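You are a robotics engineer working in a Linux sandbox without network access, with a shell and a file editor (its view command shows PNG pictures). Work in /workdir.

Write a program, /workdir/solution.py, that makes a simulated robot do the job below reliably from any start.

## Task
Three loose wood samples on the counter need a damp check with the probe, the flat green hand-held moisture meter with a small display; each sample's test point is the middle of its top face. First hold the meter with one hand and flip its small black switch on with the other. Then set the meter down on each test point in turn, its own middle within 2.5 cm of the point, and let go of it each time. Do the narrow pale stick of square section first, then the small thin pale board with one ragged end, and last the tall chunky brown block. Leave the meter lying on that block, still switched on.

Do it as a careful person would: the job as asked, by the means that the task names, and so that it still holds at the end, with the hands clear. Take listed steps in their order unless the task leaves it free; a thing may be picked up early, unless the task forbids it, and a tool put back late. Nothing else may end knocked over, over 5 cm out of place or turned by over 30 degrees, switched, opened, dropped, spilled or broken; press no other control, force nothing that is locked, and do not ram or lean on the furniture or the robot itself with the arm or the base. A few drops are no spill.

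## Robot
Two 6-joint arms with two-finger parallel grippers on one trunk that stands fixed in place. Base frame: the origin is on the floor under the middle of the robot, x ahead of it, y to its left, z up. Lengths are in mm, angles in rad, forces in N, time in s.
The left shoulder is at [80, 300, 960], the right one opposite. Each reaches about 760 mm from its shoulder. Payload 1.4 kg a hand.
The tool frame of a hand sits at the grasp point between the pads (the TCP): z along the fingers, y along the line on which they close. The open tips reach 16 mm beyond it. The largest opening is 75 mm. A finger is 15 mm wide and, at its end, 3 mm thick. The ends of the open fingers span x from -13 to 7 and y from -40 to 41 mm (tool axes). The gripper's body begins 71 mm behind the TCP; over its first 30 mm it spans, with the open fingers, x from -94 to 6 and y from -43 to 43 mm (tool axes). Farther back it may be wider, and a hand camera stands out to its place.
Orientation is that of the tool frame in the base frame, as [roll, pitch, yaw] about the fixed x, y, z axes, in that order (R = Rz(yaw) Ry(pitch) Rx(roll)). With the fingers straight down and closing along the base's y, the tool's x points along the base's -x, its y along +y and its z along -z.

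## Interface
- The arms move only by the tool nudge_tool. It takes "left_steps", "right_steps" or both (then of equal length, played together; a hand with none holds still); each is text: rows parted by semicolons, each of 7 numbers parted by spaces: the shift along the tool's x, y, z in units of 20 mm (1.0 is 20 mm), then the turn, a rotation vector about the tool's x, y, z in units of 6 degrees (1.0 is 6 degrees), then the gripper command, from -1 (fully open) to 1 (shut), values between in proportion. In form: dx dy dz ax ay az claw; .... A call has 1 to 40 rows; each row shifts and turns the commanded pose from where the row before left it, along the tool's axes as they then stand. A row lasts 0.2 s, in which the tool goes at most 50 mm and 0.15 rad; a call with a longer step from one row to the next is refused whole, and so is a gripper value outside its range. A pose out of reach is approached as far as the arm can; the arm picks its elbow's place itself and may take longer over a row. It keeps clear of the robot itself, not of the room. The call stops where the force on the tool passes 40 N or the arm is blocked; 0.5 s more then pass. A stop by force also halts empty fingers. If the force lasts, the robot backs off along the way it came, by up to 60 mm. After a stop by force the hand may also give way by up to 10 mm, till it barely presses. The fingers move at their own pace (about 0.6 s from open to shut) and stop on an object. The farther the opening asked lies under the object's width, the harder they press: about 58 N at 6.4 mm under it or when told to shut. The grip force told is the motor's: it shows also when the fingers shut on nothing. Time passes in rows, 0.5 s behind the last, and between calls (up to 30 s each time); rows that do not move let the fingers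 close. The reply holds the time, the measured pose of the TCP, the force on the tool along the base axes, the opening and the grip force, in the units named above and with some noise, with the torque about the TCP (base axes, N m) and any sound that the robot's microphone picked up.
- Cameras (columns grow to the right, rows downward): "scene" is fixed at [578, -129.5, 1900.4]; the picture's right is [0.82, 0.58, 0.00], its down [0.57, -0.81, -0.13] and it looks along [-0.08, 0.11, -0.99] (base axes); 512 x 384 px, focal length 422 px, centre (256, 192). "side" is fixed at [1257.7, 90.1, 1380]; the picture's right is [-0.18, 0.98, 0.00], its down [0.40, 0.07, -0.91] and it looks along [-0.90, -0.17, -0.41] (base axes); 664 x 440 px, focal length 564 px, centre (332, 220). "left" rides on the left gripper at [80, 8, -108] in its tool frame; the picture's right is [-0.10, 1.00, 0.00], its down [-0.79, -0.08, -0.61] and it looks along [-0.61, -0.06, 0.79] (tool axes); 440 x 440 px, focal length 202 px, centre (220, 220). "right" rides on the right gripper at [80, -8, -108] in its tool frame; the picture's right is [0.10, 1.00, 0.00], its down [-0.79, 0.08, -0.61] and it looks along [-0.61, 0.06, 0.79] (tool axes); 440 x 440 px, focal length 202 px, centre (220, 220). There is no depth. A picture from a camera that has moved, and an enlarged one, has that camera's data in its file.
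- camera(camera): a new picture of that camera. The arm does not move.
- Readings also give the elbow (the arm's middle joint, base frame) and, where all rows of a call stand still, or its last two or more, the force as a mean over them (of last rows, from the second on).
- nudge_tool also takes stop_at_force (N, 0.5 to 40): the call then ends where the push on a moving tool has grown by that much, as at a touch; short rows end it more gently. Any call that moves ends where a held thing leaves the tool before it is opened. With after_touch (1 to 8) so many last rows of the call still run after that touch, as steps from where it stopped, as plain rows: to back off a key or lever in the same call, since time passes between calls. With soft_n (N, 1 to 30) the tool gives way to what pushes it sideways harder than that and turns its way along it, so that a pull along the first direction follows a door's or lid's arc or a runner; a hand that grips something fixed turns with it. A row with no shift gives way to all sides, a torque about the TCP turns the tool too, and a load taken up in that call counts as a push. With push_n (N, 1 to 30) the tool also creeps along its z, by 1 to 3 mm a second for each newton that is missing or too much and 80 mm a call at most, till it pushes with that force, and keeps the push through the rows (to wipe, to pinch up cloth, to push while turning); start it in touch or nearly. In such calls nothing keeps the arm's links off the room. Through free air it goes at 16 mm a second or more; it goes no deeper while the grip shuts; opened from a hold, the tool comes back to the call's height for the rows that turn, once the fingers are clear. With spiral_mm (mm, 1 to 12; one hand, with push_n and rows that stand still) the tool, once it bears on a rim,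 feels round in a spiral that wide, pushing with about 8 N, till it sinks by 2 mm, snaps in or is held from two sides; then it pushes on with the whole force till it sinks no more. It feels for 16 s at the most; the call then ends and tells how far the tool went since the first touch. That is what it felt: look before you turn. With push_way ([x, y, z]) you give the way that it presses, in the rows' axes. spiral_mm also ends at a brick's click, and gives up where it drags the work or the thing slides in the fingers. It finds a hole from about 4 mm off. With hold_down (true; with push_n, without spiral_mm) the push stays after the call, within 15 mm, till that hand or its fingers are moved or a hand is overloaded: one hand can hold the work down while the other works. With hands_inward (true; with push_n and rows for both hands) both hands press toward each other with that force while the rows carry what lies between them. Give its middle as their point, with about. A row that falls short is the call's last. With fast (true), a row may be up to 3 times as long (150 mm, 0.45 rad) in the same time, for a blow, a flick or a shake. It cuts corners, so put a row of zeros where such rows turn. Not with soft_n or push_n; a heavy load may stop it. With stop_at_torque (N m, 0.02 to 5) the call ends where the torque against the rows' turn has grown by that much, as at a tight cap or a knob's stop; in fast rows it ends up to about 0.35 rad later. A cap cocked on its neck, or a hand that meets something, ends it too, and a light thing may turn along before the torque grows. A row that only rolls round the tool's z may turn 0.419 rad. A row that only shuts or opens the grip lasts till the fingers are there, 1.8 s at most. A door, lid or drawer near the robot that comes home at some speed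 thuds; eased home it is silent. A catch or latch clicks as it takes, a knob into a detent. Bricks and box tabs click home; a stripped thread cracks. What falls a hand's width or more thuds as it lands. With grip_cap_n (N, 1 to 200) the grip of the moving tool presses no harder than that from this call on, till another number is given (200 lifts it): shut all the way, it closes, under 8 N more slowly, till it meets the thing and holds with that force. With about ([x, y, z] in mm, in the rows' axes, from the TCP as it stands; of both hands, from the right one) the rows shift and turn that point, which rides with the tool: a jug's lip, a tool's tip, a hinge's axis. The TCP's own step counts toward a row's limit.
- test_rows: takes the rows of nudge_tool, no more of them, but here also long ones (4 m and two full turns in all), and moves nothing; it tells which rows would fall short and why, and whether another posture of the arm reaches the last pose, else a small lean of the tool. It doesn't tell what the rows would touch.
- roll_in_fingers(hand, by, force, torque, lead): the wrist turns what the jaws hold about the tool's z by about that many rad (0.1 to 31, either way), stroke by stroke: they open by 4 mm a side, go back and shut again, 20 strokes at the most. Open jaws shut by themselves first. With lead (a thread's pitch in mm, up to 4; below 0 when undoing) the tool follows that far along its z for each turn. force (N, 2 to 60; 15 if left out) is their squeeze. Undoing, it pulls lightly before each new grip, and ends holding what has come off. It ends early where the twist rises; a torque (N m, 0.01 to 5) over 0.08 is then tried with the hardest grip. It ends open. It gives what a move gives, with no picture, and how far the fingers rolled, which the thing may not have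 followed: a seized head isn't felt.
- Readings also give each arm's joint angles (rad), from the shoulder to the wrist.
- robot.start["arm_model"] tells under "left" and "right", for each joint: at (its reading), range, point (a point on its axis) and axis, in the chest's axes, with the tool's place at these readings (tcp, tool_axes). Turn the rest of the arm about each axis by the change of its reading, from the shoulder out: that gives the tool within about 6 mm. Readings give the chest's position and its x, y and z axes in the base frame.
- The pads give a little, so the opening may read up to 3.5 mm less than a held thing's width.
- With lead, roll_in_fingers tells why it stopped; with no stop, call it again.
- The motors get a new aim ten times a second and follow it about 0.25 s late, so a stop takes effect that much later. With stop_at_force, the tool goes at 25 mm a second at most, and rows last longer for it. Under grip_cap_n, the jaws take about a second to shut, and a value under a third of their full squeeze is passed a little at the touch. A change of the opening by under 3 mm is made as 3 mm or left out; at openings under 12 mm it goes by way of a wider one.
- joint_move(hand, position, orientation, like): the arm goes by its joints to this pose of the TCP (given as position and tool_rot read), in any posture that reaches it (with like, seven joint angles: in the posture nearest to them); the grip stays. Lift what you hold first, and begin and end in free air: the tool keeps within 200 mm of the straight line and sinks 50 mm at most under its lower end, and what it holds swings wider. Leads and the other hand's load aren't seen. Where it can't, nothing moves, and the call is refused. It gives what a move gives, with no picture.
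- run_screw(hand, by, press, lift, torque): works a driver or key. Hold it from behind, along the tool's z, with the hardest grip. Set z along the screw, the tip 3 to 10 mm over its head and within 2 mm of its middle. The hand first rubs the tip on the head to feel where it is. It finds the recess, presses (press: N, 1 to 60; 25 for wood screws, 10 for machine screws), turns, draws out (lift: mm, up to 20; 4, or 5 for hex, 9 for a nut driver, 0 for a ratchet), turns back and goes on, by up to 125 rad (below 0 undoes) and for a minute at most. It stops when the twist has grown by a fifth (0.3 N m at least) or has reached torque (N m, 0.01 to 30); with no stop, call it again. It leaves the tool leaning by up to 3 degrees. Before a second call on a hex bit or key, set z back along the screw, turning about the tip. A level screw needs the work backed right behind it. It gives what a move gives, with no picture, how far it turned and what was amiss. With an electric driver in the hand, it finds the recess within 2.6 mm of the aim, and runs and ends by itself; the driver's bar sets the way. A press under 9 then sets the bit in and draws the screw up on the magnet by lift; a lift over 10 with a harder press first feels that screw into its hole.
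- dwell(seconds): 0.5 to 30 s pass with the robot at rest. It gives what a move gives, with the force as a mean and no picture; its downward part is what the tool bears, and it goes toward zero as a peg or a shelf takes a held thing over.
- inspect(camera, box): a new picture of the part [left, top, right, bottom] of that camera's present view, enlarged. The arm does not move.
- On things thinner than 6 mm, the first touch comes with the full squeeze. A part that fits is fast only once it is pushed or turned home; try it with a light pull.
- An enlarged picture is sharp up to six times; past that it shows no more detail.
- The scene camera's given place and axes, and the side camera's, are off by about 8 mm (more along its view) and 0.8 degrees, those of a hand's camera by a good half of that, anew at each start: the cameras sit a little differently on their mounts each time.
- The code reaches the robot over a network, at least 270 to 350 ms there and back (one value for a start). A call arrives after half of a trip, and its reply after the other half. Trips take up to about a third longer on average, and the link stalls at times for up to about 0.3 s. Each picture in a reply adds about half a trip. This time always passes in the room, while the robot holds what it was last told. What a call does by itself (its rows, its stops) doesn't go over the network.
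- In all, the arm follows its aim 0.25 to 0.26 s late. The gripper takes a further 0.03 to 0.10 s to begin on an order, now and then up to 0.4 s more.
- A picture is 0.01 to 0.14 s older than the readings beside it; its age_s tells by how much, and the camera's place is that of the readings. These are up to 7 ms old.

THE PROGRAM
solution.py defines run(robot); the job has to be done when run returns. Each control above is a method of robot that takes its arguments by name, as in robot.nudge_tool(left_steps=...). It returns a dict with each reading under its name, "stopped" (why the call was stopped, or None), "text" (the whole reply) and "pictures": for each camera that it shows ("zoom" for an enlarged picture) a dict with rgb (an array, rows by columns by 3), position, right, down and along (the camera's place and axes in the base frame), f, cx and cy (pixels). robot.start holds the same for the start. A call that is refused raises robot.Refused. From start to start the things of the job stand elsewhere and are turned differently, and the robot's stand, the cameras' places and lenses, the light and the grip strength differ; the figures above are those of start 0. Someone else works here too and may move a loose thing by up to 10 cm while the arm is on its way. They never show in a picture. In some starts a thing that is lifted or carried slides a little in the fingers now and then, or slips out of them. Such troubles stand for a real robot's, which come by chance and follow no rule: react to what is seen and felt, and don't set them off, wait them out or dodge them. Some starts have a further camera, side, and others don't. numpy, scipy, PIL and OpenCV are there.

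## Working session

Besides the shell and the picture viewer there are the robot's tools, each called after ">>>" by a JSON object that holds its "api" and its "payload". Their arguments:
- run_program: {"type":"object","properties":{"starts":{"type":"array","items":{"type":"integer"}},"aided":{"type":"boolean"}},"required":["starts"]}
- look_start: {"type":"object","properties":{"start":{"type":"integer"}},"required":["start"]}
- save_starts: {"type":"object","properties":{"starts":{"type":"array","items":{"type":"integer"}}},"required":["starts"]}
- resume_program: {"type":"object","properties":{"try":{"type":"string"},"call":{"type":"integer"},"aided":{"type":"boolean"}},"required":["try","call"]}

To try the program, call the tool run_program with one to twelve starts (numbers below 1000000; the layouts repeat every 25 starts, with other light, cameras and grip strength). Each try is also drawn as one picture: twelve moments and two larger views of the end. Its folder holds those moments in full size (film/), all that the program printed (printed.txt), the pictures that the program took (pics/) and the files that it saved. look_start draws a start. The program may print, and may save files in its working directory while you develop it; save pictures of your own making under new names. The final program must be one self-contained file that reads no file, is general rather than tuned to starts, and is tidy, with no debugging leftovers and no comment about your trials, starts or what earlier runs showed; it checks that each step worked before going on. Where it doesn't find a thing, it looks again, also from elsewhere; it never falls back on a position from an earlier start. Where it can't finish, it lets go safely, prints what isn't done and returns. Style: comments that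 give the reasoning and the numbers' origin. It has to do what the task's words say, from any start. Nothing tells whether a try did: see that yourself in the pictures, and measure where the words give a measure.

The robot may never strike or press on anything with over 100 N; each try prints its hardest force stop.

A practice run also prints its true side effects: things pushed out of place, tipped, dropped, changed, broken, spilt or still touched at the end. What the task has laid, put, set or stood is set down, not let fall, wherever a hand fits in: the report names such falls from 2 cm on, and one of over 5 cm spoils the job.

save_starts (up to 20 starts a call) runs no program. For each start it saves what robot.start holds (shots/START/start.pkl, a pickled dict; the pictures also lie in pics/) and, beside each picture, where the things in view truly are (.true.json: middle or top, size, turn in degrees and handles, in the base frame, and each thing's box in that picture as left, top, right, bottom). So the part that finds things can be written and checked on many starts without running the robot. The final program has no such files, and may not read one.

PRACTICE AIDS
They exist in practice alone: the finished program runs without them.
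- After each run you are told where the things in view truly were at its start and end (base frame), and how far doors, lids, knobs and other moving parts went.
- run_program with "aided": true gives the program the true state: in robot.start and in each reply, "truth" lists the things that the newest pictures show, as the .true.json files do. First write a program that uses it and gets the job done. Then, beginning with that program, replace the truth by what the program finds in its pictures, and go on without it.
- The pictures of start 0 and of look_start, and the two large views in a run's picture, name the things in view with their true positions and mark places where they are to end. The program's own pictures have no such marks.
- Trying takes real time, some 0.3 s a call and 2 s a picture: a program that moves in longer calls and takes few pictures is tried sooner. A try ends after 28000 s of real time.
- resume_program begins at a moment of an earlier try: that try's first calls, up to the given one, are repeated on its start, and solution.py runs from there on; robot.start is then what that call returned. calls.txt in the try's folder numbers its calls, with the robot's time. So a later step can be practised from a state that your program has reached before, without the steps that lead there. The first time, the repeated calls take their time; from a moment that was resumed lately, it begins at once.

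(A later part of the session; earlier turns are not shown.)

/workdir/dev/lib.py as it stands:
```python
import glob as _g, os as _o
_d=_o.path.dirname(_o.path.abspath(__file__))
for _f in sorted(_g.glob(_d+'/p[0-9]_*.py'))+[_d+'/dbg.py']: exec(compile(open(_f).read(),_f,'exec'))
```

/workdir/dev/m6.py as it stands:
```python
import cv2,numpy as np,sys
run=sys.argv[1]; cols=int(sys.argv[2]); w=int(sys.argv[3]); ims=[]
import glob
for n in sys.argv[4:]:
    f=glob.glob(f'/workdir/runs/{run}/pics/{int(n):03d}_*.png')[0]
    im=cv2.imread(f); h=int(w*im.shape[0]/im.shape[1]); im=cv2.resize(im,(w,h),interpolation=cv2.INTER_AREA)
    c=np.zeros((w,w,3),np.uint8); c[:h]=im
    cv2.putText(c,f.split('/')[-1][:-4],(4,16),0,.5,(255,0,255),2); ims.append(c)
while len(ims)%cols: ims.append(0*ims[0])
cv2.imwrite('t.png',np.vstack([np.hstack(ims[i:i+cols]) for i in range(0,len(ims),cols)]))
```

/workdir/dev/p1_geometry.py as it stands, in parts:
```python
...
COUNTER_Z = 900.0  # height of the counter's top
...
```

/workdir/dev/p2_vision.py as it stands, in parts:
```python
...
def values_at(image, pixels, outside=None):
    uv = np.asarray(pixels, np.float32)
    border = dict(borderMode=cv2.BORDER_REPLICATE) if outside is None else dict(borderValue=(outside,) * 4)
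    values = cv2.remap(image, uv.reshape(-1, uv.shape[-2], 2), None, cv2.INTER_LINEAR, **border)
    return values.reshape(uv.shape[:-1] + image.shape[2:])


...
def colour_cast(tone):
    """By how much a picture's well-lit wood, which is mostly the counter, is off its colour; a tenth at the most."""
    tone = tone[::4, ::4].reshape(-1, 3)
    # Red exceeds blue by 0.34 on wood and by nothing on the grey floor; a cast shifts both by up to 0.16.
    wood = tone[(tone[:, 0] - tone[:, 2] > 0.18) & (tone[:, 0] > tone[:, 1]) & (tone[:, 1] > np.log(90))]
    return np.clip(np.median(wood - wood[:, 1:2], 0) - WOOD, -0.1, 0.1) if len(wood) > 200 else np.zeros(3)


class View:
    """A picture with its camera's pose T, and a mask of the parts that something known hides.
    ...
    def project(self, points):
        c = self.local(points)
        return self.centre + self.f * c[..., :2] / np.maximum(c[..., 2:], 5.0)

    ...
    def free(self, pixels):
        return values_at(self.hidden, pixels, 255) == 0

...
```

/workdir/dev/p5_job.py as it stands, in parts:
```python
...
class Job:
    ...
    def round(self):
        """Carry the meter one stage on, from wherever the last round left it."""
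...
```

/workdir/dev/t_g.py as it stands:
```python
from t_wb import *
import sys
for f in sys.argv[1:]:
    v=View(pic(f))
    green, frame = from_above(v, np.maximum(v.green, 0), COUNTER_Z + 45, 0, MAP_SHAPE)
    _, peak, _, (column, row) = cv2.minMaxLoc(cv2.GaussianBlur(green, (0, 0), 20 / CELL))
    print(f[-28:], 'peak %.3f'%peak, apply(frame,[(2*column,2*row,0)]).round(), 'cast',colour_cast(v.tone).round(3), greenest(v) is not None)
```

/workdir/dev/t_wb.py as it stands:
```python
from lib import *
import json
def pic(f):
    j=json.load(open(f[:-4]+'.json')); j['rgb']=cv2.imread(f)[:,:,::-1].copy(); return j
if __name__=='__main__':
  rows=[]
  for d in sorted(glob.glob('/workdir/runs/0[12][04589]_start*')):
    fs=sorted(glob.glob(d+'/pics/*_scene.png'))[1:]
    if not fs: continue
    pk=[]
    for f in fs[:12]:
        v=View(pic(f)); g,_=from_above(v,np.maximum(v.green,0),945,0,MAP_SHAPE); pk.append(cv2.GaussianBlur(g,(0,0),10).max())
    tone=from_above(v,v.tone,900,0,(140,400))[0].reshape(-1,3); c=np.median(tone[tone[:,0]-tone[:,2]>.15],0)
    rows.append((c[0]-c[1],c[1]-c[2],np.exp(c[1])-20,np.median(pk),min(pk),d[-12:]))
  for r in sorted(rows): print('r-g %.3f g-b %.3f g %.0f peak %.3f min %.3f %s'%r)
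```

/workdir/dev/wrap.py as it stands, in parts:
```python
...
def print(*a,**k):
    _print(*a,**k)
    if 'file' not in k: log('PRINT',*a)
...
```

>>> {"api": "run_program", "payload": {"starts": [210,211,212,213,214,215,216,217,218,219]}}

```text
start 210: the program ran to its end; ended at 262 s after 204 calls; force stops 0; side effects: none; picture: runs/026_start210/film.png
truly, at the start (base frame, mm): moisture meter middle [518.0, 164.0, 912.0], turned -90.0 degrees; meter switch middle [473.0, 164.0, 929.0], turned to -0.0 degrees (shut 0.0, open 50.0); pale offcut middle [491.0, 320.0, 919.0], turned 53.0 degrees; rough trim block middle [405.0, 14.0, 909.0], turned -158.0 degrees; oak block middle [412.0, -138.0, 940.0], turned 84.0 degrees; left bar drawer middle [573.0, 331.0, 760.0], slid to 0.0 (shut 0.0, open 360.0); pen switch middle [630.0, 223.0, 924.0], turned to -0.0 degrees (shut 0.0, open 50.0); voltage pen middle [631.0, 168.0, 910.0], turned -90.0 degrees; middle bar drawer middle [573.0, -174.0, 760.0], slid to 0.0 (shut 0.0, open 360.0); nine volt battery middle [640.0, 43.0, 908.0], turned -90.0 degrees; battery flap middle [695.0, 150.0, 935.0], turned to -0.0 degrees (shut 0.0, open 110.0); right bar drawer middle [573.0, -680.0, 760.0], slid to 0.0 (shut 0.0, open 360.0); smoke detector middle [730.0, 150.0, 916.0], turned -90.0 degrees; pack release button middle [729.0, 365.0, 911.0], turned to -0.0 degrees (shut 0.0, open 18.0)
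truly, at the end (base frame, mm): moisture meter middle [418.0, -140.0, 992.0], turned -102.0 degrees; meter switch middle [381.0, -132.0, 1009.0], turned to 50.0 degrees (shut 0.0, open 50.0); pale offcut middle [491.0, 320.0, 919.0], turned 53.0 degrees; rough trim block middle [405.0, 14.0, 909.0], turned -158.0 degrees; oak block middle [412.0, -138.0, 940.0], turned 84.0 degrees; pen switch middle [630.0, 223.0, 924.0], turned to -0.0 degrees (shut 0.0, open 50.0); voltage pen middle [631.0, 168.0, 910.0], turned -90.0 degrees; left bar drawer middle [573.0, 331.0, 760.0], slid to 0.0 (shut 0.0, open 360.0)
truly, parts that move: meter switch turns from 0 (shut) to 50 (open) degrees: -0 at the start, -0 to 50 on the way, 50 at the end; left bar drawer slides from 0 (shut) to 360 (open) mm: 0 at the start, 0 to 0 on the way, 0 at the end; pen switch turns from 0 (shut) to 50 (open) degrees: -0 at the start, -0 to -0 on the way, -0 at the end; middle bar drawer slides from 0 (shut) to 360 (open) mm: 0 at the start, 0 to 0 on the way, 0 at the end; battery flap turns from 0 (shut) to 110 (open) degrees: -0 at the start, -0 to -0 on the way, -0 at the end; right bar drawer slides from 0 (shut) to 360 (open) mm: 0 at the start, 0 to 0 on the way, 0 at the end; pack release button turns from 0 (shut) to 18 (open) degrees: -0 at the start, -0 to -0 on the way, -0 at the end; detector test button slides from 0 (shut) to 3 (open) mm: -0 at the start, -0 to -0 on the way, -0 at the end
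Done: the meter is on, has lain on the stick and the board, and lies on the block.

start 211: the program ran to its end; ended at 391 s after 289 calls; force stops 0; side effects: none; picture: runs/026_start211/film.png
truly, at the start (base frame, mm): moisture meter middle [574.0, -12.0, 912.0], turned -90.0 degrees; meter switch middle [529.0, -12.0, 929.0], turned to -0.0 degrees (shut 0.0, open 50.0); pale offcut middle [517.0, 160.0, 919.0], turned -112.0 degrees; rough trim block middle [480.0, -178.0, 909.0], turned -84.0 degrees; oak block middle [586.0, -339.0, 940.0], turned 44.0 degrees; middle bar drawer middle [673.0, -274.0, 760.0], slid to 0.0 (shut 0.0, open 360.0); left bar drawer middle [673.0, 230.0, 760.0], slid to 0.0 (shut 0.0, open 360.0); staple gun middle [757.0, -223.0, 912.0], turned -90.0 degrees; pen switch middle [730.0, 123.0, 924.0], turned to -0.0 degrees (shut 0.0, open 50.0); voltage pen middle [731.0, 68.0, 910.0], turned -90.0 degrees; nine volt battery middle [740.0, -57.0, 908.0], turned -90.0 degrees; staple lever middle [821.0, -228.0, 912.0], turned to -0.0 degrees (shut 0.0, open 18.0); pack release button middle [829.0, 265.0, 911.0], turned to -0.0 degrees (shut 0.0, open 18.0)
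truly, at the end (base frame, mm): moisture meter middle [585.0, -343.0, 992.0], turned -119.0 degrees; meter switch middle [552.0, -324.0, 1009.0], turned to 50.0 degrees (shut 0.0, open 50.0); pale offcut middle [517.0, 160.0, 919.0], turned -112.0 degrees; rough trim block middle [480.0, -178.0, 909.0], turned -84.0 degrees; oak block middle [586.0, -339.0, 940.0], turned 44.0 degrees
truly, parts that move: meter switch turns from 0 (shut) to 50 (open) degrees: -0 at the start, -0 to 50 on the way, 50 at the end; middle bar drawer slides from 0 (shut) to 360 (open) mm: 0 at the start, 0 to 0 on the way, 0 at the end; left bar drawer slides from 0 (shut) to 360 (open) mm: 0 at the start, 0 to 0 on the way, 0 at the end; pen switch turns from 0 (shut) to 50 (open) degrees: -0 at the start, -0 to -0 on the way, -0 at the end; staple lever turns from 0 (shut) to 18 (open) degrees: -0 at the start, -0 to -0 on the way, -0 at the end; pack release button turns from 0 (shut) to 18 (open) degrees: -0 at the start, -0 to -0 on the way, -0 at the end; battery flap turns from 0 (shut) to 110 (open) degrees: -0 at the start, -0 to -0 on the way, -0 at the end; detector test button slides from 0 (shut) to 3 (open) mm: -0 at the start, -0 to -0 on the way, -0 at the end
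Done: the meter is on, has lain on the stick and the board, and lies on the block.

start 212: the program ran to its end; ended at 283 s after 210 calls; force stops 0; side effects: none; picture: runs/026_start212/film.png
truly, at the start (base frame, mm): moisture meter middle [515.0, 52.0, 912.0], turned -90.0 degrees; meter switch middle [470.0, 52.0, 929.0], turned to -0.0 degrees (shut 0.0, open 50.0); pale offcut middle [507.0, 316.0, 919.0], turned 173.0 degrees; rough trim block middle [419.0, -69.0, 909.0], turned -130.0 degrees; oak block middle [478.0, -313.0, 940.0], turned -103.0 degrees; left bar drawer middle [573.0, 280.0, 760.0], slid to 0.0 (shut 0.0, open 360.0); middle bar drawer middle [573.0, -224.0, 760.0], slid to 0.0 (shut 0.0, open 360.0); pen switch middle [630.0, 173.0, 924.0], turned to -0.0 degrees (shut 0.0, open 50.0); voltage pen middle [631.0, 118.0, 910.0], turned -90.0 degrees; staple gun middle [657.0, -173.0, 912.0], turned -90.0 degrees; nine volt battery middle [640.0, -7.0, 908.0], turned -90.0 degrees; battery flap middle [695.0, 100.0, 935.0], turned to -0.0 degrees (shut 0.0, open 110.0); staple lever middle [721.0, -178.0, 912.0], turned to -0.0 degrees (shut 0.0, open 18.0)
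truly, at the end (base frame, mm): moisture meter middle [481.0, -313.0, 992.0], turned -91.0 degrees; meter switch middle [443.0, -312.0, 1009.0], turned to 50.0 degrees (shut 0.0, open 50.0); pale offcut middle [507.0, 316.0, 919.0], turned 173.0 degrees; rough trim block middle [419.0, -69.0, 909.0], turned -130.0 degrees; oak block middle [478.0, -313.0, 940.0], turned -103.0 degrees; pen switch middle [630.0, 173.0, 924.0], turned to -0.0 degrees (shut 0.0, open 50.0); left bar drawer middle [573.0, 280.0, 760.0], slid to 0.0 (shut 0.0, open 360.0)
truly, parts that move: meter switch turns from 0 (shut) to 50 (open) degrees: -0 at the start, -0 to 50 on the way, 50 at the end; left bar drawer slides from 0 (shut) to 360 (open) mm: 0 at the start, 0 to 0 on the way, 0 at the end; middle bar drawer slides from 0 (shut) to 360 (open) mm: 0 at the start, 0 to 0 on the way, 0 at the end; pen switch turns from 0 (shut) to 50 (open) degrees: -0 at the start, -0 to -0 on the way, -0 at the end; battery flap turns from 0 (shut) to 110 (open) degrees: -0 at the start, -0 to -0 on the way, -0 at the end; staple lever turns from 0 (shut) to 18 (open) degrees: -0 at the start, -0 to -0 on the way, -0 at the end; pack release button turns from 0 (shut) to 18 (open) degrees: -0 at the start, -0 to -0 on the way, -0 at the end; detector test button slides from 0 (shut) to 3 (open) mm: -0 at the start, -0 to -0 on the way, -0 at the end
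Setback: the meter is not where it was
Done: the meter is on, has lain on the stick and the board, and lies on the block.

start 213: the program ran to its end; ended at 524 s after 392 calls; force stops 0; side effects: none; picture: runs/026_start213/film.png
truly, at the start (base frame, mm): moisture meter middle [626.0, 69.0, 912.0], turned -90.0 degrees; meter switch middle [581.0, 69.0, 929.0], turned to -0.0 degrees (shut 0.0, open 50.0); pale offcut middle [715.0, 151.0, 919.0], turned 4.0 degrees; rough trim block middle [604.0, -58.0, 909.0], turned 84.0 degrees; oak block middle [587.0, -202.0, 940.0], turned 136.0 degrees; middle bar drawer middle [773.0, -274.0, 760.0], slid to 0.0 (shut 0.0, open 360.0); left bar drawer middle [773.0, 230.0, 760.0], slid to 0.0 (shut 0.0, open 360.0)
truly, at the end (base frame, mm): moisture meter middle [593.0, -201.0, 992.0], turned -95.0 degrees; meter switch middle [555.0, -198.0, 1009.0], turned to 50.0 degrees (shut 0.0, open 50.0); pale offcut middle [715.0, 151.0, 919.0], turned 4.0 degrees; rough trim block middle [604.0, -58.0, 909.0], turned 84.0 degrees; oak block middle [587.0, -202.0, 940.0], turned 136.0 degrees
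truly, parts that move: meter switch turns from 0 (shut) to 50 (open) degrees: -0 at the start, -0 to 50 on the way, 50 at the end; middle bar drawer slides from 0 (shut) to 360 (open) mm: 0 at the start, 0 to 0 on the way, 0 at the end; left bar drawer slides from 0 (shut) to 360 (open) mm: 0 at the start, 0 to 0 on the way, 0 at the end; pen switch turns from 0 (shut) to 50 (open) degrees: -0 at the start, -0 to -0 on the way, -0 at the end; battery flap turns from 0 (shut) to 110 (open) degrees: -0 at the start, -0 to -0 on the way, -0 at the end; detector test button slides from 0 (shut) to 3 (open) mm: -0 at the start, -0 to -0 on the way, -0 at the end; pack release button turns from 0 (shut) to 18 (open) degrees: -0 at the start, -0 to -0 on the way, -0 at the end; staple lever turns from 0 (shut) to 18 (open) degrees: -0 at the start, -0 to -0 on the way, -0 at the end
Setback: the meter is not where it was
Done: the meter is on, has lain on the stick and the board, and lies on the block.

start 214: the program ran to its end; ended at 357 s after 258 calls; force stops 0; side effects: none; picture: runs/026_start214/film.png
truly, at the start (base frame, mm): moisture meter middle [516.0, 52.0, 912.0], turned -90.0 degrees; meter switch middle [471.0, 52.0, 929.0], turned to -0.0 degrees (shut 0.0, open 50.0); pale offcut middle [606.0, 172.0, 919.0], turned 97.0 degrees; rough trim block middle [579.0, -89.0, 909.0], turned 89.0 degrees; oak block middle [497.0, -176.0, 940.0], turned -101.0 degrees; left bar drawer middle [623.0, 280.0, 760.0], slid to 0.0 (shut 0.0, open 360.0); middle bar drawer middle [623.0, -224.0, 760.0], slid to 0.0 (shut 0.0, open 360.0); voltage pen middle [681.0, 118.0, 910.0], turned -90.0 degrees; staple gun middle [707.0, -173.0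, 912.0], turned -90.0 degrees
truly, at the end (base frame, mm): moisture meter middle [501.0, -176.0, 992.0], turned -119.0 degrees; meter switch middle [467.0, -157.0, 1009.0], turned to 50.0 degrees (shut 0.0, open 50.0); pale offcut middle [606.0, 172.0, 919.0], turned 97.0 degrees; rough trim block middle [579.0, -89.0, 909.0], turned 89.0 degrees; oak block middle [497.0, -176.0, 940.0], turned -101.0 degrees
truly, parts that move: meter switch turns from 0 (shut) to 50 (open) degrees: -0 at the start, -0 to 50 on the way, 50 at the end; left bar drawer slides from 0 (shut) to 360 (open) mm: 0 at the start, 0 to 0 on the way, 0 at the end; middle bar drawer slides from 0 (shut) to 360 (open) mm: 0 at the start, 0 to 0 on the way, 0 at the end; pen switch turns from 0 (shut) to 50 (open) degrees: -0 at the start, -0 to -0 on the way, -0 at the end; battery flap turns from 0 (shut) to 110 (open) degrees: -0 at the start, -0 to -0 on the way, -0 at the end; detector test button slides from 0 (shut) to 3 (open) mm: -0 at the start, -0 to -0 on the way, -0 at the end; staple lever turns from 0 (shut) to 18 (open) degrees: -0 at the start, -0 to -0 on the way, -0 at the end; pack release button turns from 0 (shut) to 18 (open) degrees: -0 at the start, -0 to -0 on the way, -0 at the end
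Done: the meter is on, has lain on the stick and the board, and lies on the block.

start 215: the program ran to its end; ended at 272 s after 201 calls; force stops 0; side effects: none; picture: runs/026_start215/film.png
truly, at the start (base frame, mm): moisture meter middle [510.0, 34.0, 912.0], turned -90.0 degrees; meter switch middle [465.0, 34.0, 929.0], turned to -0.0 degrees (shut 0.0, open 50.0); pale offcut middle [418.0, 221.0, 919.0], turned 84.0 degrees; rough trim block middle [459.0, -125.0, 909.0], turned -50.0 degrees; oak block middle [496.0, -303.0, 940.0], turned 43.0 degrees; middle bar drawer middle [623.0, -224.0, 760.0], slid to 0.0 (shut 0.0, open 360.0); left bar drawer middle [623.0, 280.0, 760.0], slid to 0.0 (shut 0.0, open 360.0); staple gun middle [707.0, -173.0, 912.0], turned -90.0 degrees; pen switch middle [680.0, 173.0, 924.0], turned to -0.0 degrees (shut 0.0, open 50.0)
truly, at the end (base frame, mm): moisture meter middle [495.0, -303.0, 992.0], turned -133.0 degrees; meter switch middle [467.0, -277.0, 1009.0], turned to 50.0 degrees (shut 0.0, open 50.0); pale offcut middle [418.0, 221.0, 919.0], turned 84.0 degrees; rough trim block middle [459.0, -125.0, 909.0], turned -50.0 degrees; oak block middle [496.0, -303.0, 940.0], turned 43.0 degrees
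truly, parts that move: meter switch turns from 0 (shut) to 50 (open) degrees: -0 at the start, -0 to 50 on the way, 50 at the end; middle bar drawer slides from 0 (shut) to 360 (open) mm: 0 at the start, 0 to 0 on the way, 0 at the end; left bar drawer slides from 0 (shut) to 360 (open) mm: 0 at the start, 0 to 0 on the way, 0 at the end; pen switch turns from 0 (shut) to 50 (open) degrees: -0 at the start, -0 to -0 on the way, -0 at the end; battery flap turns from 0 (shut) to 110 (open) degrees: -0 at the start, -0 to -0 on the way, -0 at the end; detector test button slides from 0 (shut) to 3 (open) mm: -0 at the start, -0 to -0 on the way, -0 at the end; staple lever turns from 0 (shut) to 18 (open) degrees: -0 at the start, -0 to -0 on the way, -0 at the end; pack release button turns from 0 (shut) to 18 (open) degrees: -0 at the start, -0 to -0 on the way, -0 at the end
Done: the meter is on, has lain on the stick and the board, and lies on the block.

start 216: the program ran to its end; ended at 1336 s after 897 calls; force stops 0; side effects: none; picture: runs/026_start216/film.png
truly, at the start (base frame, mm): moisture meter middle [625.0, 163.0, 912.0], turned -90.0 degrees; meter switch middle [580.0, 163.0, 929.0], turned to -0.0 degrees (shut 0.0, open 50.0); pale offcut middle [517.0, 338.0, 919.0], turned 66.0 degrees; rough trim block middle [634.0, 8.0, 909.0], turned -94.0 degrees; oak block middle [492.0, -79.0, 940.0], turned 144.0 degrees; left bar drawer middle [673.0, 331.0, 760.0], slid to 0.0 (shut 0.0, open 360.0); middle bar drawer middle [673.0, -174.0, 760.0], slid to 0.0 (shut 0.0, open 360.0); pen switch middle [730.0, 223.0, 924.0], turned to -0.0 degrees (shut 0.0, open 50.0); voltage pen middle [731.0, 168.0, 910.0], turned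 -90.0 degrees; staple gun middle [757.0, -123.0, 912.0], turned -90.0 degrees; nine volt battery middle [740.0, 43.0, 908.0], turned -90.0 degrees; battery flap middle [795.0, 150.0, 935.0], turned to -0.0 degrees (shut 0.0, open 110.0)
truly, at the end (base frame, mm): moisture meter middle [554.0, 54.0, 923.0], turned -91.0 degrees; meter switch middle [514.0, 54.0, 934.0], turned to 50.0 degrees (shut 0.0, open 50.0); pale offcut middle [517.0, 338.0, 919.0], turned 66.0 degrees; rough trim block middle [634.0, 8.0, 909.0], turned -94.0 degrees; oak block middle [492.0, -79.0, 940.0], turned 144.0 degrees
truly, parts that move: meter switch turns from 0 (shut) to 50 (open) degrees: -0 at the start, -0 to 50 on the way, 50 at the end; left bar drawer slides from 0 (shut) to 360 (open) mm: 0 at the start, 0 to 0 on the way, 0 at the end; middle bar drawer slides from 0 (shut) to 360 (open) mm: 0 at the start, 0 to 0 on the way, 0 at the end; pen switch turns from 0 (shut) to 50 (open) degrees: -0 at the start, -0 to -0 on the way, -0 at the end; battery flap turns from 0 (shut) to 110 (open) degrees: -0 at the start, -0 to -0 on the way, -0 at the end; pack release button turns from 0 (shut) to 18 (open) degrees: -0 at the start, -0 to -0 on the way, -0 at the end; detector test button slides from 0 (shut) to 3 (open) mm: -0 at the start, -0 to -0 on the way, -0 at the end; staple lever turns from 0 (shut) to 18 (open) degrees: -0 at the start, -0 to -0 on the way, -0 at the end
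Setback: the meter is not where it was
Setback: the meter is not where it was
Setback: the meter is not where it was
Setback: the hand's camera does not find the board
Setback: there is nothing under the meter
Setback: there is nothing under the meter
Setback: the meter is not where it was
Setback: the meter is not where it was
Setback: the meter is not where it was
Setback: the meter is not where it was
Setback: the meter is not where it was
Setback: the meter is not where it was
Not done: testing the board, testing the block

start 217: the program ran to its end; ended at 352 s after 258 calls; force stops 0; side effects: none; picture: runs/026_start217/film.png
truly, at the start (base frame, mm): moisture meter middle [578.0, 175.0, 912.0], turned -90.0 degrees; meter switch middle [533.0, 175.0, 929.0], turned to -0.0 degrees (shut 0.0, open 50.0); pale offcut middle [473.0, 399.0, 919.0], turned 12.0 degrees; rough trim block middle [497.0, 13.0, 909.0], turned -134.0 degrees; oak block middle [512.0, -237.0, 940.0], turned -63.0 degrees; left bar drawer middle [623.0, 331.0, 760.0], slid to 0.0 (shut 0.0, open 360.0); middle bar drawer middle [623.0, -174.0, 760.0], slid to 0.0 (shut 0.0, open 360.0); pen switch middle [680.0, 223.0, 924.0], turned to -0.0 degrees (shut 0.0, open 50.0); voltage pen middle [681.0, 168.0, 910.0], turned -90.0 degrees; staple gun middle [707.0, -123.0, 912.0], turned -90.0 degrees
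truly, at the end (base frame, mm): moisture meter middle [517.0, -242.0, 992.0], turned -102.0 degrees; meter switch middle [479.0, -234.0, 1009.0], turned to 50.0 degrees (shut 0.0, open 50.0); pale offcut middle [473.0, 399.0, 919.0], turned 12.0 degrees; rough trim block middle [497.0, 13.0, 909.0], turned -134.0 degrees; oak block middle [512.0, -237.0, 940.0], turned -63.0 degrees
truly, parts that move: meter switch turns from 0 (shut) to 50 (open) degrees: -0 at the start, -0 to 50 on the way, 50 at the end; left bar drawer slides from 0 (shut) to 360 (open) mm: 0 at the start, 0 to 0 on the way, 0 at the end; middle bar drawer slides from 0 (shut) to 360 (open) mm: 0 at the start, 0 to 0 on the way, 0 at the end; pen switch turns from 0 (shut) to 50 (open) degrees: -0 at the start, -0 to -0 on the way, -0 at the end; battery flap turns from 0 (shut) to 110 (open) degrees: -0 at the start, -0 to -0 on the way, -0 at the end; detector test button slides from 0 (shut) to 3 (open) mm: -0 at the start, -0 to -0 on the way, -0 at the end; staple lever turns from 0 (shut) to 18 (open) degrees: -0 at the start, -0 to -0 on the way, -0 at the end; pack release button turns from 0 (shut) to 18 (open) degrees: -0 at the start, -0 to -0 on the way, -0 at the end
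Setback: the hand's camera does not find the board
Setback: the arm was stopped: stopped in row 6 (right hand): the held thing left the tool; the commanded pose is now the measured one
Done: the meter is on, has lain on the stick and the board, and lies on the block.

start 218: the program ran to its end; ended at 364 s after 277 calls; force stops 0; side effects: none; picture: runs/026_start218/film.png
truly, at the start (base frame, mm): moisture meter middle [482.0, 162.0, 912.0], turned -90.0 degrees; meter switch middle [437.0, 162.0, 929.0], turned to -0.0 degrees (shut 0.0, open 50.0); pale offcut middle [579.0, 302.0, 919.0], turned 132.0 degrees; rough trim block middle [459.0, 14.0, 909.0], turned 102.0 degrees; oak block middle [597.0, -262.0, 940.0], turned -167.0 degrees; left bar drawer middle [623.0, 280.0, 760.0], slid to 0.0 (shut 0.0, open 360.0); middle bar drawer middle [623.0, -224.0, 760.0], slid to 0.0 (shut 0.0, open 360.0); pen switch middle [680.0, 173.0, 924.0], turned to -0.0 degrees (shut 0.0, open 50.0); voltage pen middle [681.0, 118.0, 910.0], turned -90.0 degrees; staple gun middle [707.0, -173.0, 912.0], turned -90.0 degrees
truly, at the end (base frame, mm): moisture meter middle [604.0, -267.0, 992.0], turned -102.0 degrees; meter switch middle [567.0, -259.0, 1009.0], turned to 50.0 degrees (shut 0.0, open 50.0); pale offcut middle [579.0, 302.0, 919.0], turned 132.0 degrees; rough trim block middle [459.0, 14.0, 909.0], turned 102.0 degrees; oak block middle [597.0, -262.0, 940.0], turned -167.0 degrees
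truly, parts that move: meter switch turns from 0 (shut) to 50 (open) degrees: -0 at the start, -0 to 50 on the way, 50 at the end; left bar drawer slides from 0 (shut) to 360 (open) mm: 0 at the start, 0 to 0 on the way, 0 at the end; middle bar drawer slides from 0 (shut) to 360 (open) mm: 0 at the start, 0 to 0 on the way, 0 at the end; pen switch turns from 0 (shut) to 50 (open) degrees: -0 at the start, -0 to -0 on the way, -0 at the end; battery flap turns from 0 (shut) to 110 (open) degrees: -0 at the start, -0 to -0 on the way, -0 at the end; detector test button slides from 0 (shut) to 3 (open) mm: -0 at the start, -0 to -0 on the way, -0 at the end; pack release button turns from 0 (shut) to 18 (open) degrees: -0 at the start, -0 to -0 on the way, -0 at the end; staple lever turns from 0 (shut) to 18 (open) degrees: -0 at the start, -0 to -0 on the way, -0 at the end
Setback: the meter is not where it was
Done: the meter is on, has lain on the stick and the board, and lies on the block.

start 219: the program ran to its end; ended at 341 s after 257 calls; force stops 0; side effects: none; picture: runs/026_start219/film.png
truly, at the start (base frame, mm): moisture meter middle [529.0, 27.0, 912.0], turned -90.0 degrees; meter switch middle [484.0, 27.0, 929.0], turned to -0.0 degrees (shut 0.0, open 50.0); pale offcut middle [539.0, 186.0, 919.0], turned -78.0 degrees; rough trim block middle [471.0, -82.0, 909.0], turned -116.0 degrees; oak block middle [585.0, -198.0, 940.0], turned 106.0 degrees; left bar drawer middle [623.0, 280.0, 760.0], slid to 0.0 (shut 0.0, open 360.0); middle bar drawer middle [623.0, -224.0, 760.0], slid to 0.0 (shut 0.0, open 360.0); voltage pen middle [681.0, 118.0, 910.0], turned -90.0 degrees; staple gun middle [707.0,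 -173.0, 912.0], turned -90.0 degrees
truly, at the end (base frame, mm): moisture meter middle [590.0, -200.0, 992.0], turned -96.0 degrees; meter switch middle [552.0, -196.0, 1009.0], turned to 50.0 degrees (shut 0.0, open 50.0); pale offcut middle [539.0, 186.0, 919.0], turned -78.0 degrees; rough trim block middle [471.0, -82.0, 909.0], turned -116.0 degrees; oak block middle [585.0, -198.0, 940.0], turned 106.0 degrees
truly, parts that move: meter switch turns from 0 (shut) to 50 (open) degrees: -0 at the start, -0 to 50 on the way, 50 at the end; left bar drawer slides from 0 (shut) to 360 (open) mm: 0 at the start, 0 to 0 on the way, 0 at the end; middle bar drawer slides from 0 (shut) to 360 (open) mm: 0 at the start, 0 to 0 on the way, 0 at the end; pen switch turns from 0 (shut) to 50 (open) degrees: -0 at the start, -0 to -0 on the way, -0 at the end; battery flap turns from 0 (shut) to 110 (open) degrees: -0 at the start, -0 to -0 on the way, -0 at the end; detector test button slides from 0 (shut) to 3 (open) mm: -0 at the start, -0 to -0 on the way, -0 at the end; staple lever turns from 0 (shut) to 18 (open) degrees: -0 at the start, -0 to -0 on the way, -0 at the end; pack release button turns from 0 (shut) to 18 (open) degrees: -0 at the start, -0 to -0 on the way, -0 at the end
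Done: the meter is on, has lain on the stick and the board, and lies on the block.
```

```bash
cd /workdir/dev; cmp ../solution.py old/final_026.py && echo same; python3 t_verify.py 026
```

```text
same
210  11:counter off | 113:stick 1mm on | 174:board 1mm on | 228:block 3mm on
211  11:counter off | 73:counter off | 207:stick 4mm on | 268:board 3mm on | 319:block 5mm on
212  11:counter off | 24:counter off | 125:stick 2mm on | 179:board 2mm on | 235:block 1mm on
213  11:counter off | 30:counter off | 88:counter off | 178:counter on | 239:stick 3mm on | 294:counter on | 360:board 2mm on | 425:block 2mm on
214  11:counter off | 106:counter on | 163:stick 1mm on | 222:board 5mm on | 287:block 2mm on
215  11:counter off | 111:stick 1mm on | 170:board 1mm on | 225:block 4mm on
216  11:? | 34:? | 90:? | 192:? | 261:? | 318:? | 345:? | 369:? | 431:? | 491:? | 549:? | 613:? | 639:? | 705:? | 748:? | 784:? | 846:? | 862:? | 878:? | 894:? | 910:? | 926:?
217  11:counter ? | 117:stick 3mm on | 158:? | 205:board 6mm on | 232:board 5mm on | 285:block 4mm on
218  11:counter off | 110:counter on | 127:counter on | 189:stick 4mm on | 250:board 3mm on | 306:block 5mm on
219  11:counter off | 69:counter off | 168:stick 1mm on | 234:board 2mm ? | 287:block 2mm on
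```

View /workdir/dev/t.png

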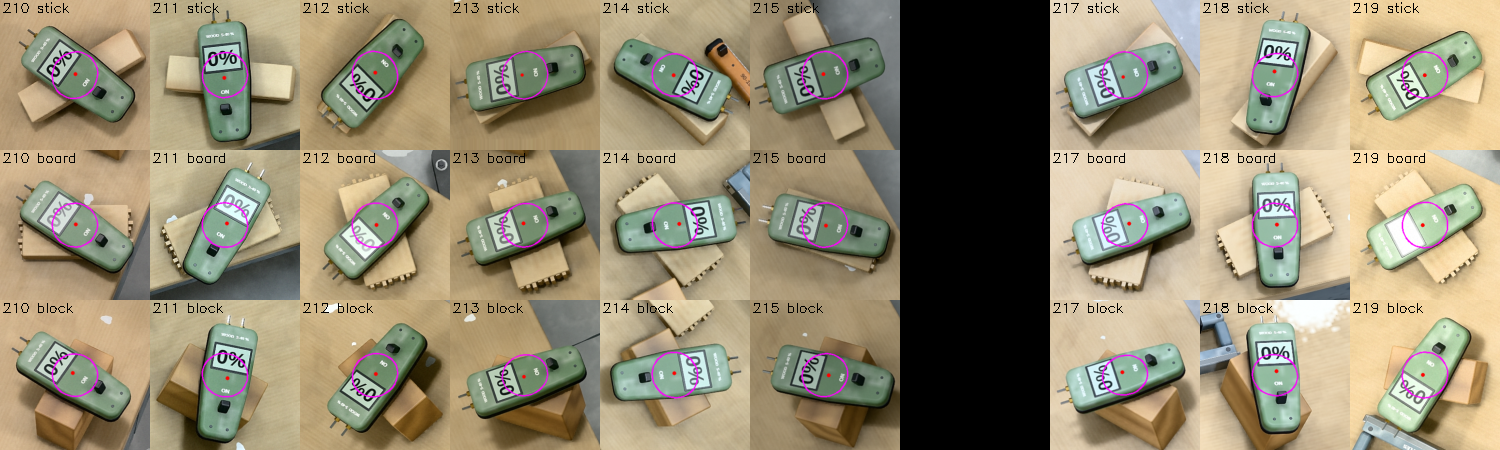

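View /workdir/runs/026_start216/film.png

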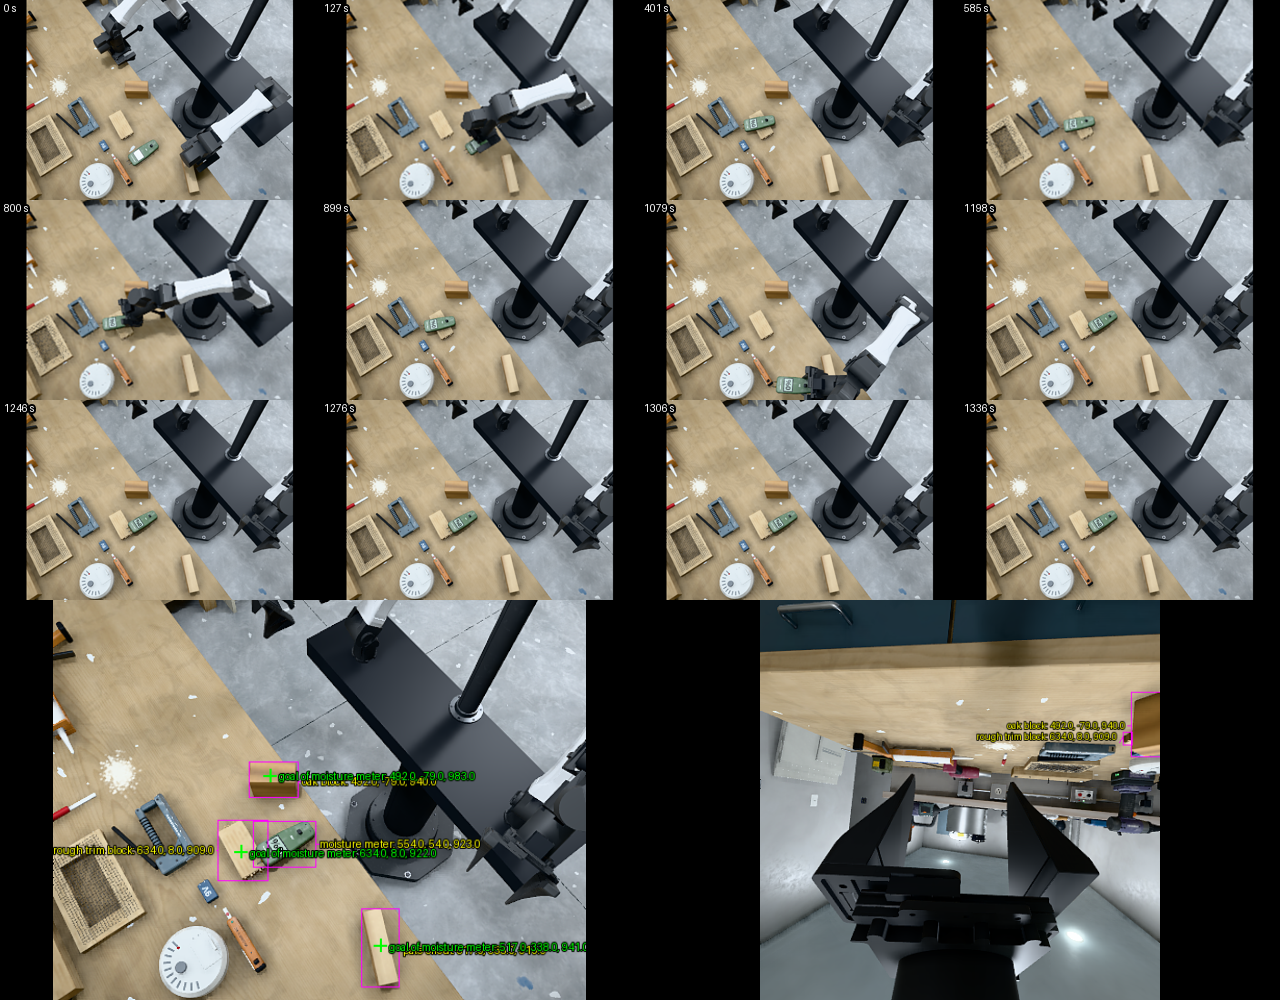

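```bash
cd /workdir/dev; python3 t_g.py /workdir/runs/026_start216/pics/{011,192,261,926}_scene.png /workdir/runs/026_start217/pics/{011,158}_scene.png; python3 - <<'E'
from t_wb import *
np.set_printoptions(precision=3,suppress=True,linewidth=200)
for n in ('026_start216/pics/011_scene.png','026_start216/pics/012_zoom.png','026_start217/pics/011_scene.png'):
    v=View(pic('/workdir/runs/'+n)); t=v.tone[::4,::4].reshape(-1,3); t=t[t[:,1]>np.log(90)]
    print(n,np.histogram(t[:,0]-t[:,2],np.arange(-.2,.6,.05))[0],colour_cast(v.tone))
E
ls ../runs/026_start216/pics | grep png | awk -F_ '$1>=11 && $1<=40' | tr '\n' ' '; python3 m6.py 026_start216 4 375 11 12 193 262 927 158 13 14; 
```

```text
_start216/pics/011_scene.png peak 0.064 [[523. 181. 945.]] cast [0. 0. 0.] True
_start216/pics/192_scene.png peak 0.063 [[537. 233. 945.]] cast [0. 0. 0.] True
_start216/pics/261_scene.png peak 0.068 [[607.  55. 945.]] cast [0. 0. 0.] True
_start216/pics/926_scene.png peak 0.073 [[527.  83. 945.]] cast [0. 0. 0.] True
_start217/pics/011_scene.png peak 0.080 [[559. 201. 945.]] cast [-0.02  0.    0.1 ] True
_start217/pics/158_scene.png peak 0.062 [[431. 101. 945.]] cast [-0.02  0.    0.1 ] True
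026_start216/pics/011_scene.png [  62  113   77  153 1789 2784  327  118   40   15   15   17   13    5    8] [0. 0. 0.]
026_start216/pics/012_zoom.png [ 112  194   49  461 7217 1350   41   32   20   21   14    2    1    1    0] [0. 0. 0.]
026_start217/pics/011_scene.png [1331 4332  367   88   69   60  177  989 2906  569   84   57   27   13    7] [-0.02   0.     0.097]
011_scene.png 012_zoom.png 013_zoom.png 014_zoom.png 015_zoom.png 016_zoom.png 018_zoom.png 019_zoom.png 022_left.png 023_zoom.png 024_zoom.png 025_zoom.png 026_zoom.png 029_left.png 030_zoom.png 034_scene.png 035_zoom.png 036_zoom.png 037_zoom.png 038_zoom.png 039_scene.png Traceback (most recent call last):
  File "/workdir/dev/m6.py", line 5, in <module>
    f=glob.glob(f'/workdir/runs/{run}/pics/{int(n):03d}_*.png')[0]
      ~~~~~~~~~~~~~~~~~~~~~~~~~~~~~~~~~~~~~~~~~~~~~~~~~~~~~~~~~^^^
IndexError: list index out of range
```

View /workdir/dev/t.png

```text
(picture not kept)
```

```bash
cd /workdir/dev; python3 m6.py 026_start216 4 375 11 12 22 29; sed -n '/^class Link/,/^class Hand/p' p3_hand.py; grep -n "def calibrate" -A42 p3_hand.py; grep -n "def look" -A14 p3_hand.py | tail -18
```

```text
class Link:
    """The robot with its latest readings, and a count of the clicks that it has heard."""

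    def __init__(self, robot):
        self.robot, self.reading, self.clicks = robot, dict(robot.start), 0
        self.lenses = dict(robot.start["pictures"])

    def call(self, control, **arguments):
        reply = getattr(self.robot, control)(**arguments)
        self.reading.update(reply)
        self.clicks += "click" in reply.get("heard", "")
        return reply

    def look(self, camera, T=None, points=None, margin=0):
        """A new picture: the whole view, or enlarged (six times at most) on these points and `margin` mm around."""
        if points is None:
            return View(self.call("camera", camera=camera)["pictures"][camera], T)
        whole = View(self.lenses[camera], T)
        size = np.array(whole.rgb.shape[1::-1])
        px = whole.project(points)
        pad = margin * whole.per_mm(pose(np.mean(points, 0)))
        low, high = np.clip(px.min(0) - pad, 0, size), np.clip(px.max(0) + pad, 0, size)
        half = size / 2 * np.clip(((high - low) / size).max(), 1 / 6, 1)
        middle = np.clip((low + high) / 2, half, size - half)
        box = [int(v) for v in (*middle - half, *middle + half)]
        return View(self.call("inspect", camera=camera, box=box)["pictures"]["zoom"], whole.T)


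def between(start, goal, n):
    """n poses on the straight way to the goal."""
    change = inv(start) @ goal
    return [start @ pose(change[:3, 3] * s, rotvec(change) * s) for s in np.arange(1, n + 1) / n]


def rows_needed(start, goal, step):
    """Rows of at most `step` mm; a turn counts as the way of a point 250 mm off, about the hand's length."""
    change = inv(start) @ goal
    return int(max(norm(change[:3, 3]), 250 * angle(change)) / step) + 1


def drive(aims):
    """Play lists of aims, one list a hand and all of one length.

    Rows of 35 mm and 0.14 rad, 40 to a call, stay within what nudge_tool accepts.
    """
    rows = {hand: [] for hand in aims}
    for goals in zip(*aims.values()):
        starts = [(rows[hand] or [hand.aim])[-1] for hand in aims]
        n = max(rows_needed(a, b, 35) for a, b in zip(starts, goals))
        for hand, a, b in zip(aims, starts, goals):
            rows[hand] += between(a, b, n)
    first = next(iter(aims))
    for k in range(0, len(rows[first]), 40):
        steps = {hand.name + "_steps": hand.rows(rows[hand][k:k + 40]) for hand in aims}
        reply = first.link.call("nudge_tool", **steps)
        for hand in aims:
            # Where the arm was stopped or fell short, the robot counts the next rows from where the tool is.
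            short = any(key.startswith(hand.name + " hand out of reach") for key in reply)
            hand.aim = hand.read() if short or reply["stopped"] else rows[hand][k:k + 40][-1]
        if reply["stopped"]:
            raise Trouble("the arm was stopped: " + reply["stopped"])


class Hand:
220:    def calibrate(self):
221-        """Find how the camera truly sits on its mount (stated to some 5 mm and 0.5 degrees) from the open fingers."""
222-        view = self.look(apply(self.tool, [(0, -40, 16), (0, 40, 16)]), 20)
223-        view.T, view.hidden[:] = self.mount, 0
224-        fingers, agree = locate(view, np.eye(4), finger_edges, 14, (6, 6, 6, 0.008, 0.008, 0.008))
225-        if agree > 0.6:
226-            self.mount = inv(fingers) @ self.mount
227-        return agree > 0.6
228-
229-    def take_bearing(self, known, seen, sure=False):
230-        """A thing that lies at `known` showed at `seen`: put the difference down to the hand.
231-
232-        Returns the thing's pose as the corrected hand sees it. The hands lie up to about 6 degrees off their readings,
233-        and the scene camera adds some. A larger turn more likely means that the thing itself has been turned, unless
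234-        it is `sure` to be as known; it then stays with the thing.
235-        """
236-        skew = self.skew @ inv(self.tool) @ known @ inv(seen) @ self.tool
237-        in_hand = inv(self.tool) @ seen
238-        if sure or angle(skew) < (6.5 if self.placed else 9.5) * DEG or angle(inv(self.skew) @ skew) < 4 * DEG:
239-            self.skew = pose(turn=rotvec(skew))
240-        self.shift = self.shift + (known - self.tool @ in_hand)[:3, 3]
241-        self.placed = True
242-        return self.tool @ in_hand
56-
57-
--
212:    def look(self, points=None, margin=0):
213-        """A picture from the hand's camera, with its own fingers masked."""
214-        view = self.link.look(self.name, self.tool @ self.mount, points, margin)
215-        view.T = self.tool @ self.mount  # from the readings that came with the picture
216-        for side in (1, -1):
217-            view.hide(apply(self.tool, finger_points(self.width, side)))
218-        return view
219-
220-    def calibrate(self):
221-        """Find how the camera truly sits on its mount (stated to some 5 mm and 0.5 degrees) from the open fingers."""
222-        view = self.look(apply(self.tool, [(0, -40, 16), (0, 40, 16)]), 20)
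223-        view.T, view.hidden[:] = self.mount, 0
224-        fingers, agree = locate(view, np.eye(4), finger_edges, 14, (6, 6, 6, 0.008, 0.008, 0.008))
225-        if agree > 0.6:
226-            self.mount = inv(fingers) @ self.mount
```

View /workdir/dev/t.png

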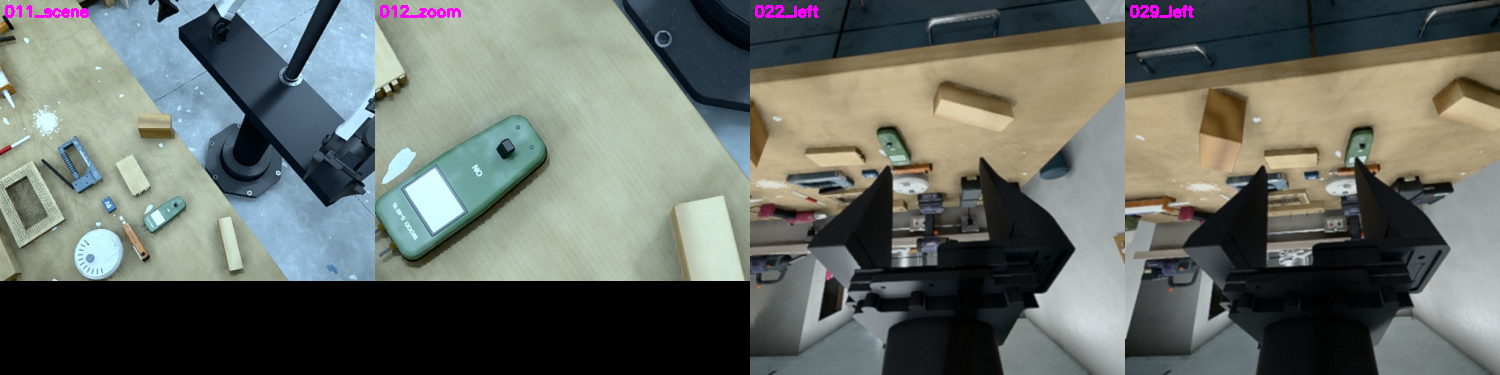

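>>> {"api": "save_starts", "payload": {"starts": [1000,1001,1002,1003,1004,1005,1006,1007,1008,1009,1010,1011,1012,1013,1014,1015,1016,1017,1018,1019]}}

```text
shots/1000: start.pkl, pics/000_scene.true.json, pics/000_right.true.json, pics/000_left.true.json, pics/000_side.true.json
shots/1001: start.pkl, pics/000_scene.true.json, pics/000_right.true.json, pics/000_left.true.json, pics/000_side.true.json
shots/1002: start.pkl, pics/000_scene.true.json, pics/000_right.true.json, pics/000_left.true.json, pics/000_side.true.json
shots/1003: start.pkl, pics/000_scene.true.json, pics/000_right.true.json, pics/000_left.true.json, pics/000_side.true.json
shots/1004: start.pkl, pics/000_scene.true.json, pics/000_right.true.json, pics/000_left.true.json, pics/000_side.true.json
shots/1005: start.pkl, pics/000_scene.true.json, pics/000_right.true.json, pics/000_left.true.json, pics/000_side.true.json
shots/1006: start.pkl, pics/000_scene.true.json, pics/000_right.true.json, pics/000_left.true.json, pics/000_side.true.json
shots/1007: start.pkl, pics/000_scene.true.json, pics/000_right.true.json, pics/000_left.true.json, pics/000_side.true.json
shots/1008: start.pkl, pics/000_scene.true.json, pics/000_right.true.json, pics/000_left.true.json, pics/000_side.true.json
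shots/1009: start.pkl, pics/000_scene.true.json, pics/000_right.true.json, pics/000_left.true.json, pics/000_side.true.json
shots/1010: start.pkl, pics/000_scene.true.json, pics/000_right.true.json, pics/000_left.true.json, pics/000_side.true.json
shots/1011: start.pkl, pics/000_scene.true.json, pics/000_right.true.json, pics/000_left.true.json, pics/000_side.true.json
shots/1012: start.pkl, pics/000_scene.true.json, pics/000_right.true.json, pics/000_left.true.json, pics/000_side.true.json
shots/1013: start.pkl, pics/000_scene.true.json, pics/000_right.true.json, pics/000_left.true.json, pics/000_side.true.json
shots/1014: start.pkl, pics/000_scene.true.json, pics/000_right.true.json, pics/000_left.true.json, pics/000_side.true.json
shots/1015: start.pkl, pics/000_scene.true.json, pics/000_right.true.json, pics/000_left.true.json, pics/000_side.true.json
shots/1016: start.pkl, pics/000_scene.true.json, pics/000_right.true.json, pics/000_left.true.json, pics/000_side.true.json
shots/1017: start.pkl, pics/000_scene.true.json, pics/000_right.true.json, pics/000_left.true.json, pics/000_side.true.json
shots/1018: start.pkl, pics/000_scene.true.json, pics/000_right.true.json, pics/000_left.true.json, pics/000_side.true.json
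shots/1019: start.pkl, pics/000_scene.true.json, pics/000_right.true.json, pics/000_left.true.json, pics/000_side.true.json
```

```bash
cd /workdir/dev; cat > t_c.py <<'E'
from t_wb import *
np.set_printoptions(precision=2,suppress=True,linewidth=200)
def counter_rgb(p):
    v=View(p); g=np.dstack([*np.mgrid[570:720:6.,-300:380:6.],np.full((25,114),COUNTER_Z)])
    px=v.project(g); ok=v.free(px); c=values_at(v.rgb.astype(np.float32),px)[ok]
    return np.median(c,0),np.median(np.log(c+20)-np.log(c[:,1:2]+20),0),ok.mean()
rows={}
for f in glob.glob('/workdir/runs/0*/pics/000_scene.png')+glob.glob('/workdir/shots/*/pics/000_scene.png'):
    n=int(f.split('/')[-3].split('start')[-1])
    if n not in rows: rows[n]=counter_rgb(pic(f))
R=sorted(rows.items(),key=lambda r:r[1][1][0]-r[1][1][2]); print(len(R))
for n,(c,t,ok) in R[:7]+R[-5:]: print(n,c,t,round(ok,2))
T=np.array([r[1][1] for r in R]); print('mean',T.mean(0),'median',np.median(T,0),'sd',T.std(0)); print('g',np.percentile([r[1][0][1] for r in R],[0,5,50,95,100]))
E
python3 t_c.py
```

```text
98
216 [168.12 180.08 160.14] [-0.06  0.   -0.11] 0.97
1014 [189.02 177.7  152.04] [ 0.05  0.   -0.14] 1.0
217 [219.75 202.6  175.32] [ 0.08  0.   -0.13] 1.0
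8 [198.16 184.65 153.1 ] [ 0.06  0.   -0.18] 1.0
218 [220.31 198.43 166.3 ] [ 0.09  0.   -0.17] 1.0
214 [186.81 171.72 139.59] [ 0.07  0.   -0.19] 1.0
211 [193.61 180.37 143.64] [ 0.06  0.   -0.2 ] 1.0
1011 [222.06 185.2  132.17] [ 0.16  0.   -0.29] 1.0
26 [205.06 167.3  119.94] [ 0.19  0.   -0.29] 1.0
208 [204.46 168.51 118.31] [ 0.17  0.   -0.31] 1.0
108 [206.2  161.94 117.5 ] [ 0.21  0.   -0.29] 1.0
206 [205.7  164.79 116.46] [ 0.2   0.   -0.31] 1.0
mean [ 0.11  0.   -0.23] median [ 0.11  0.   -0.23] sd [0.03 0.   0.04]
g [131.02 150.57 177.49 211.18 218.22]
```

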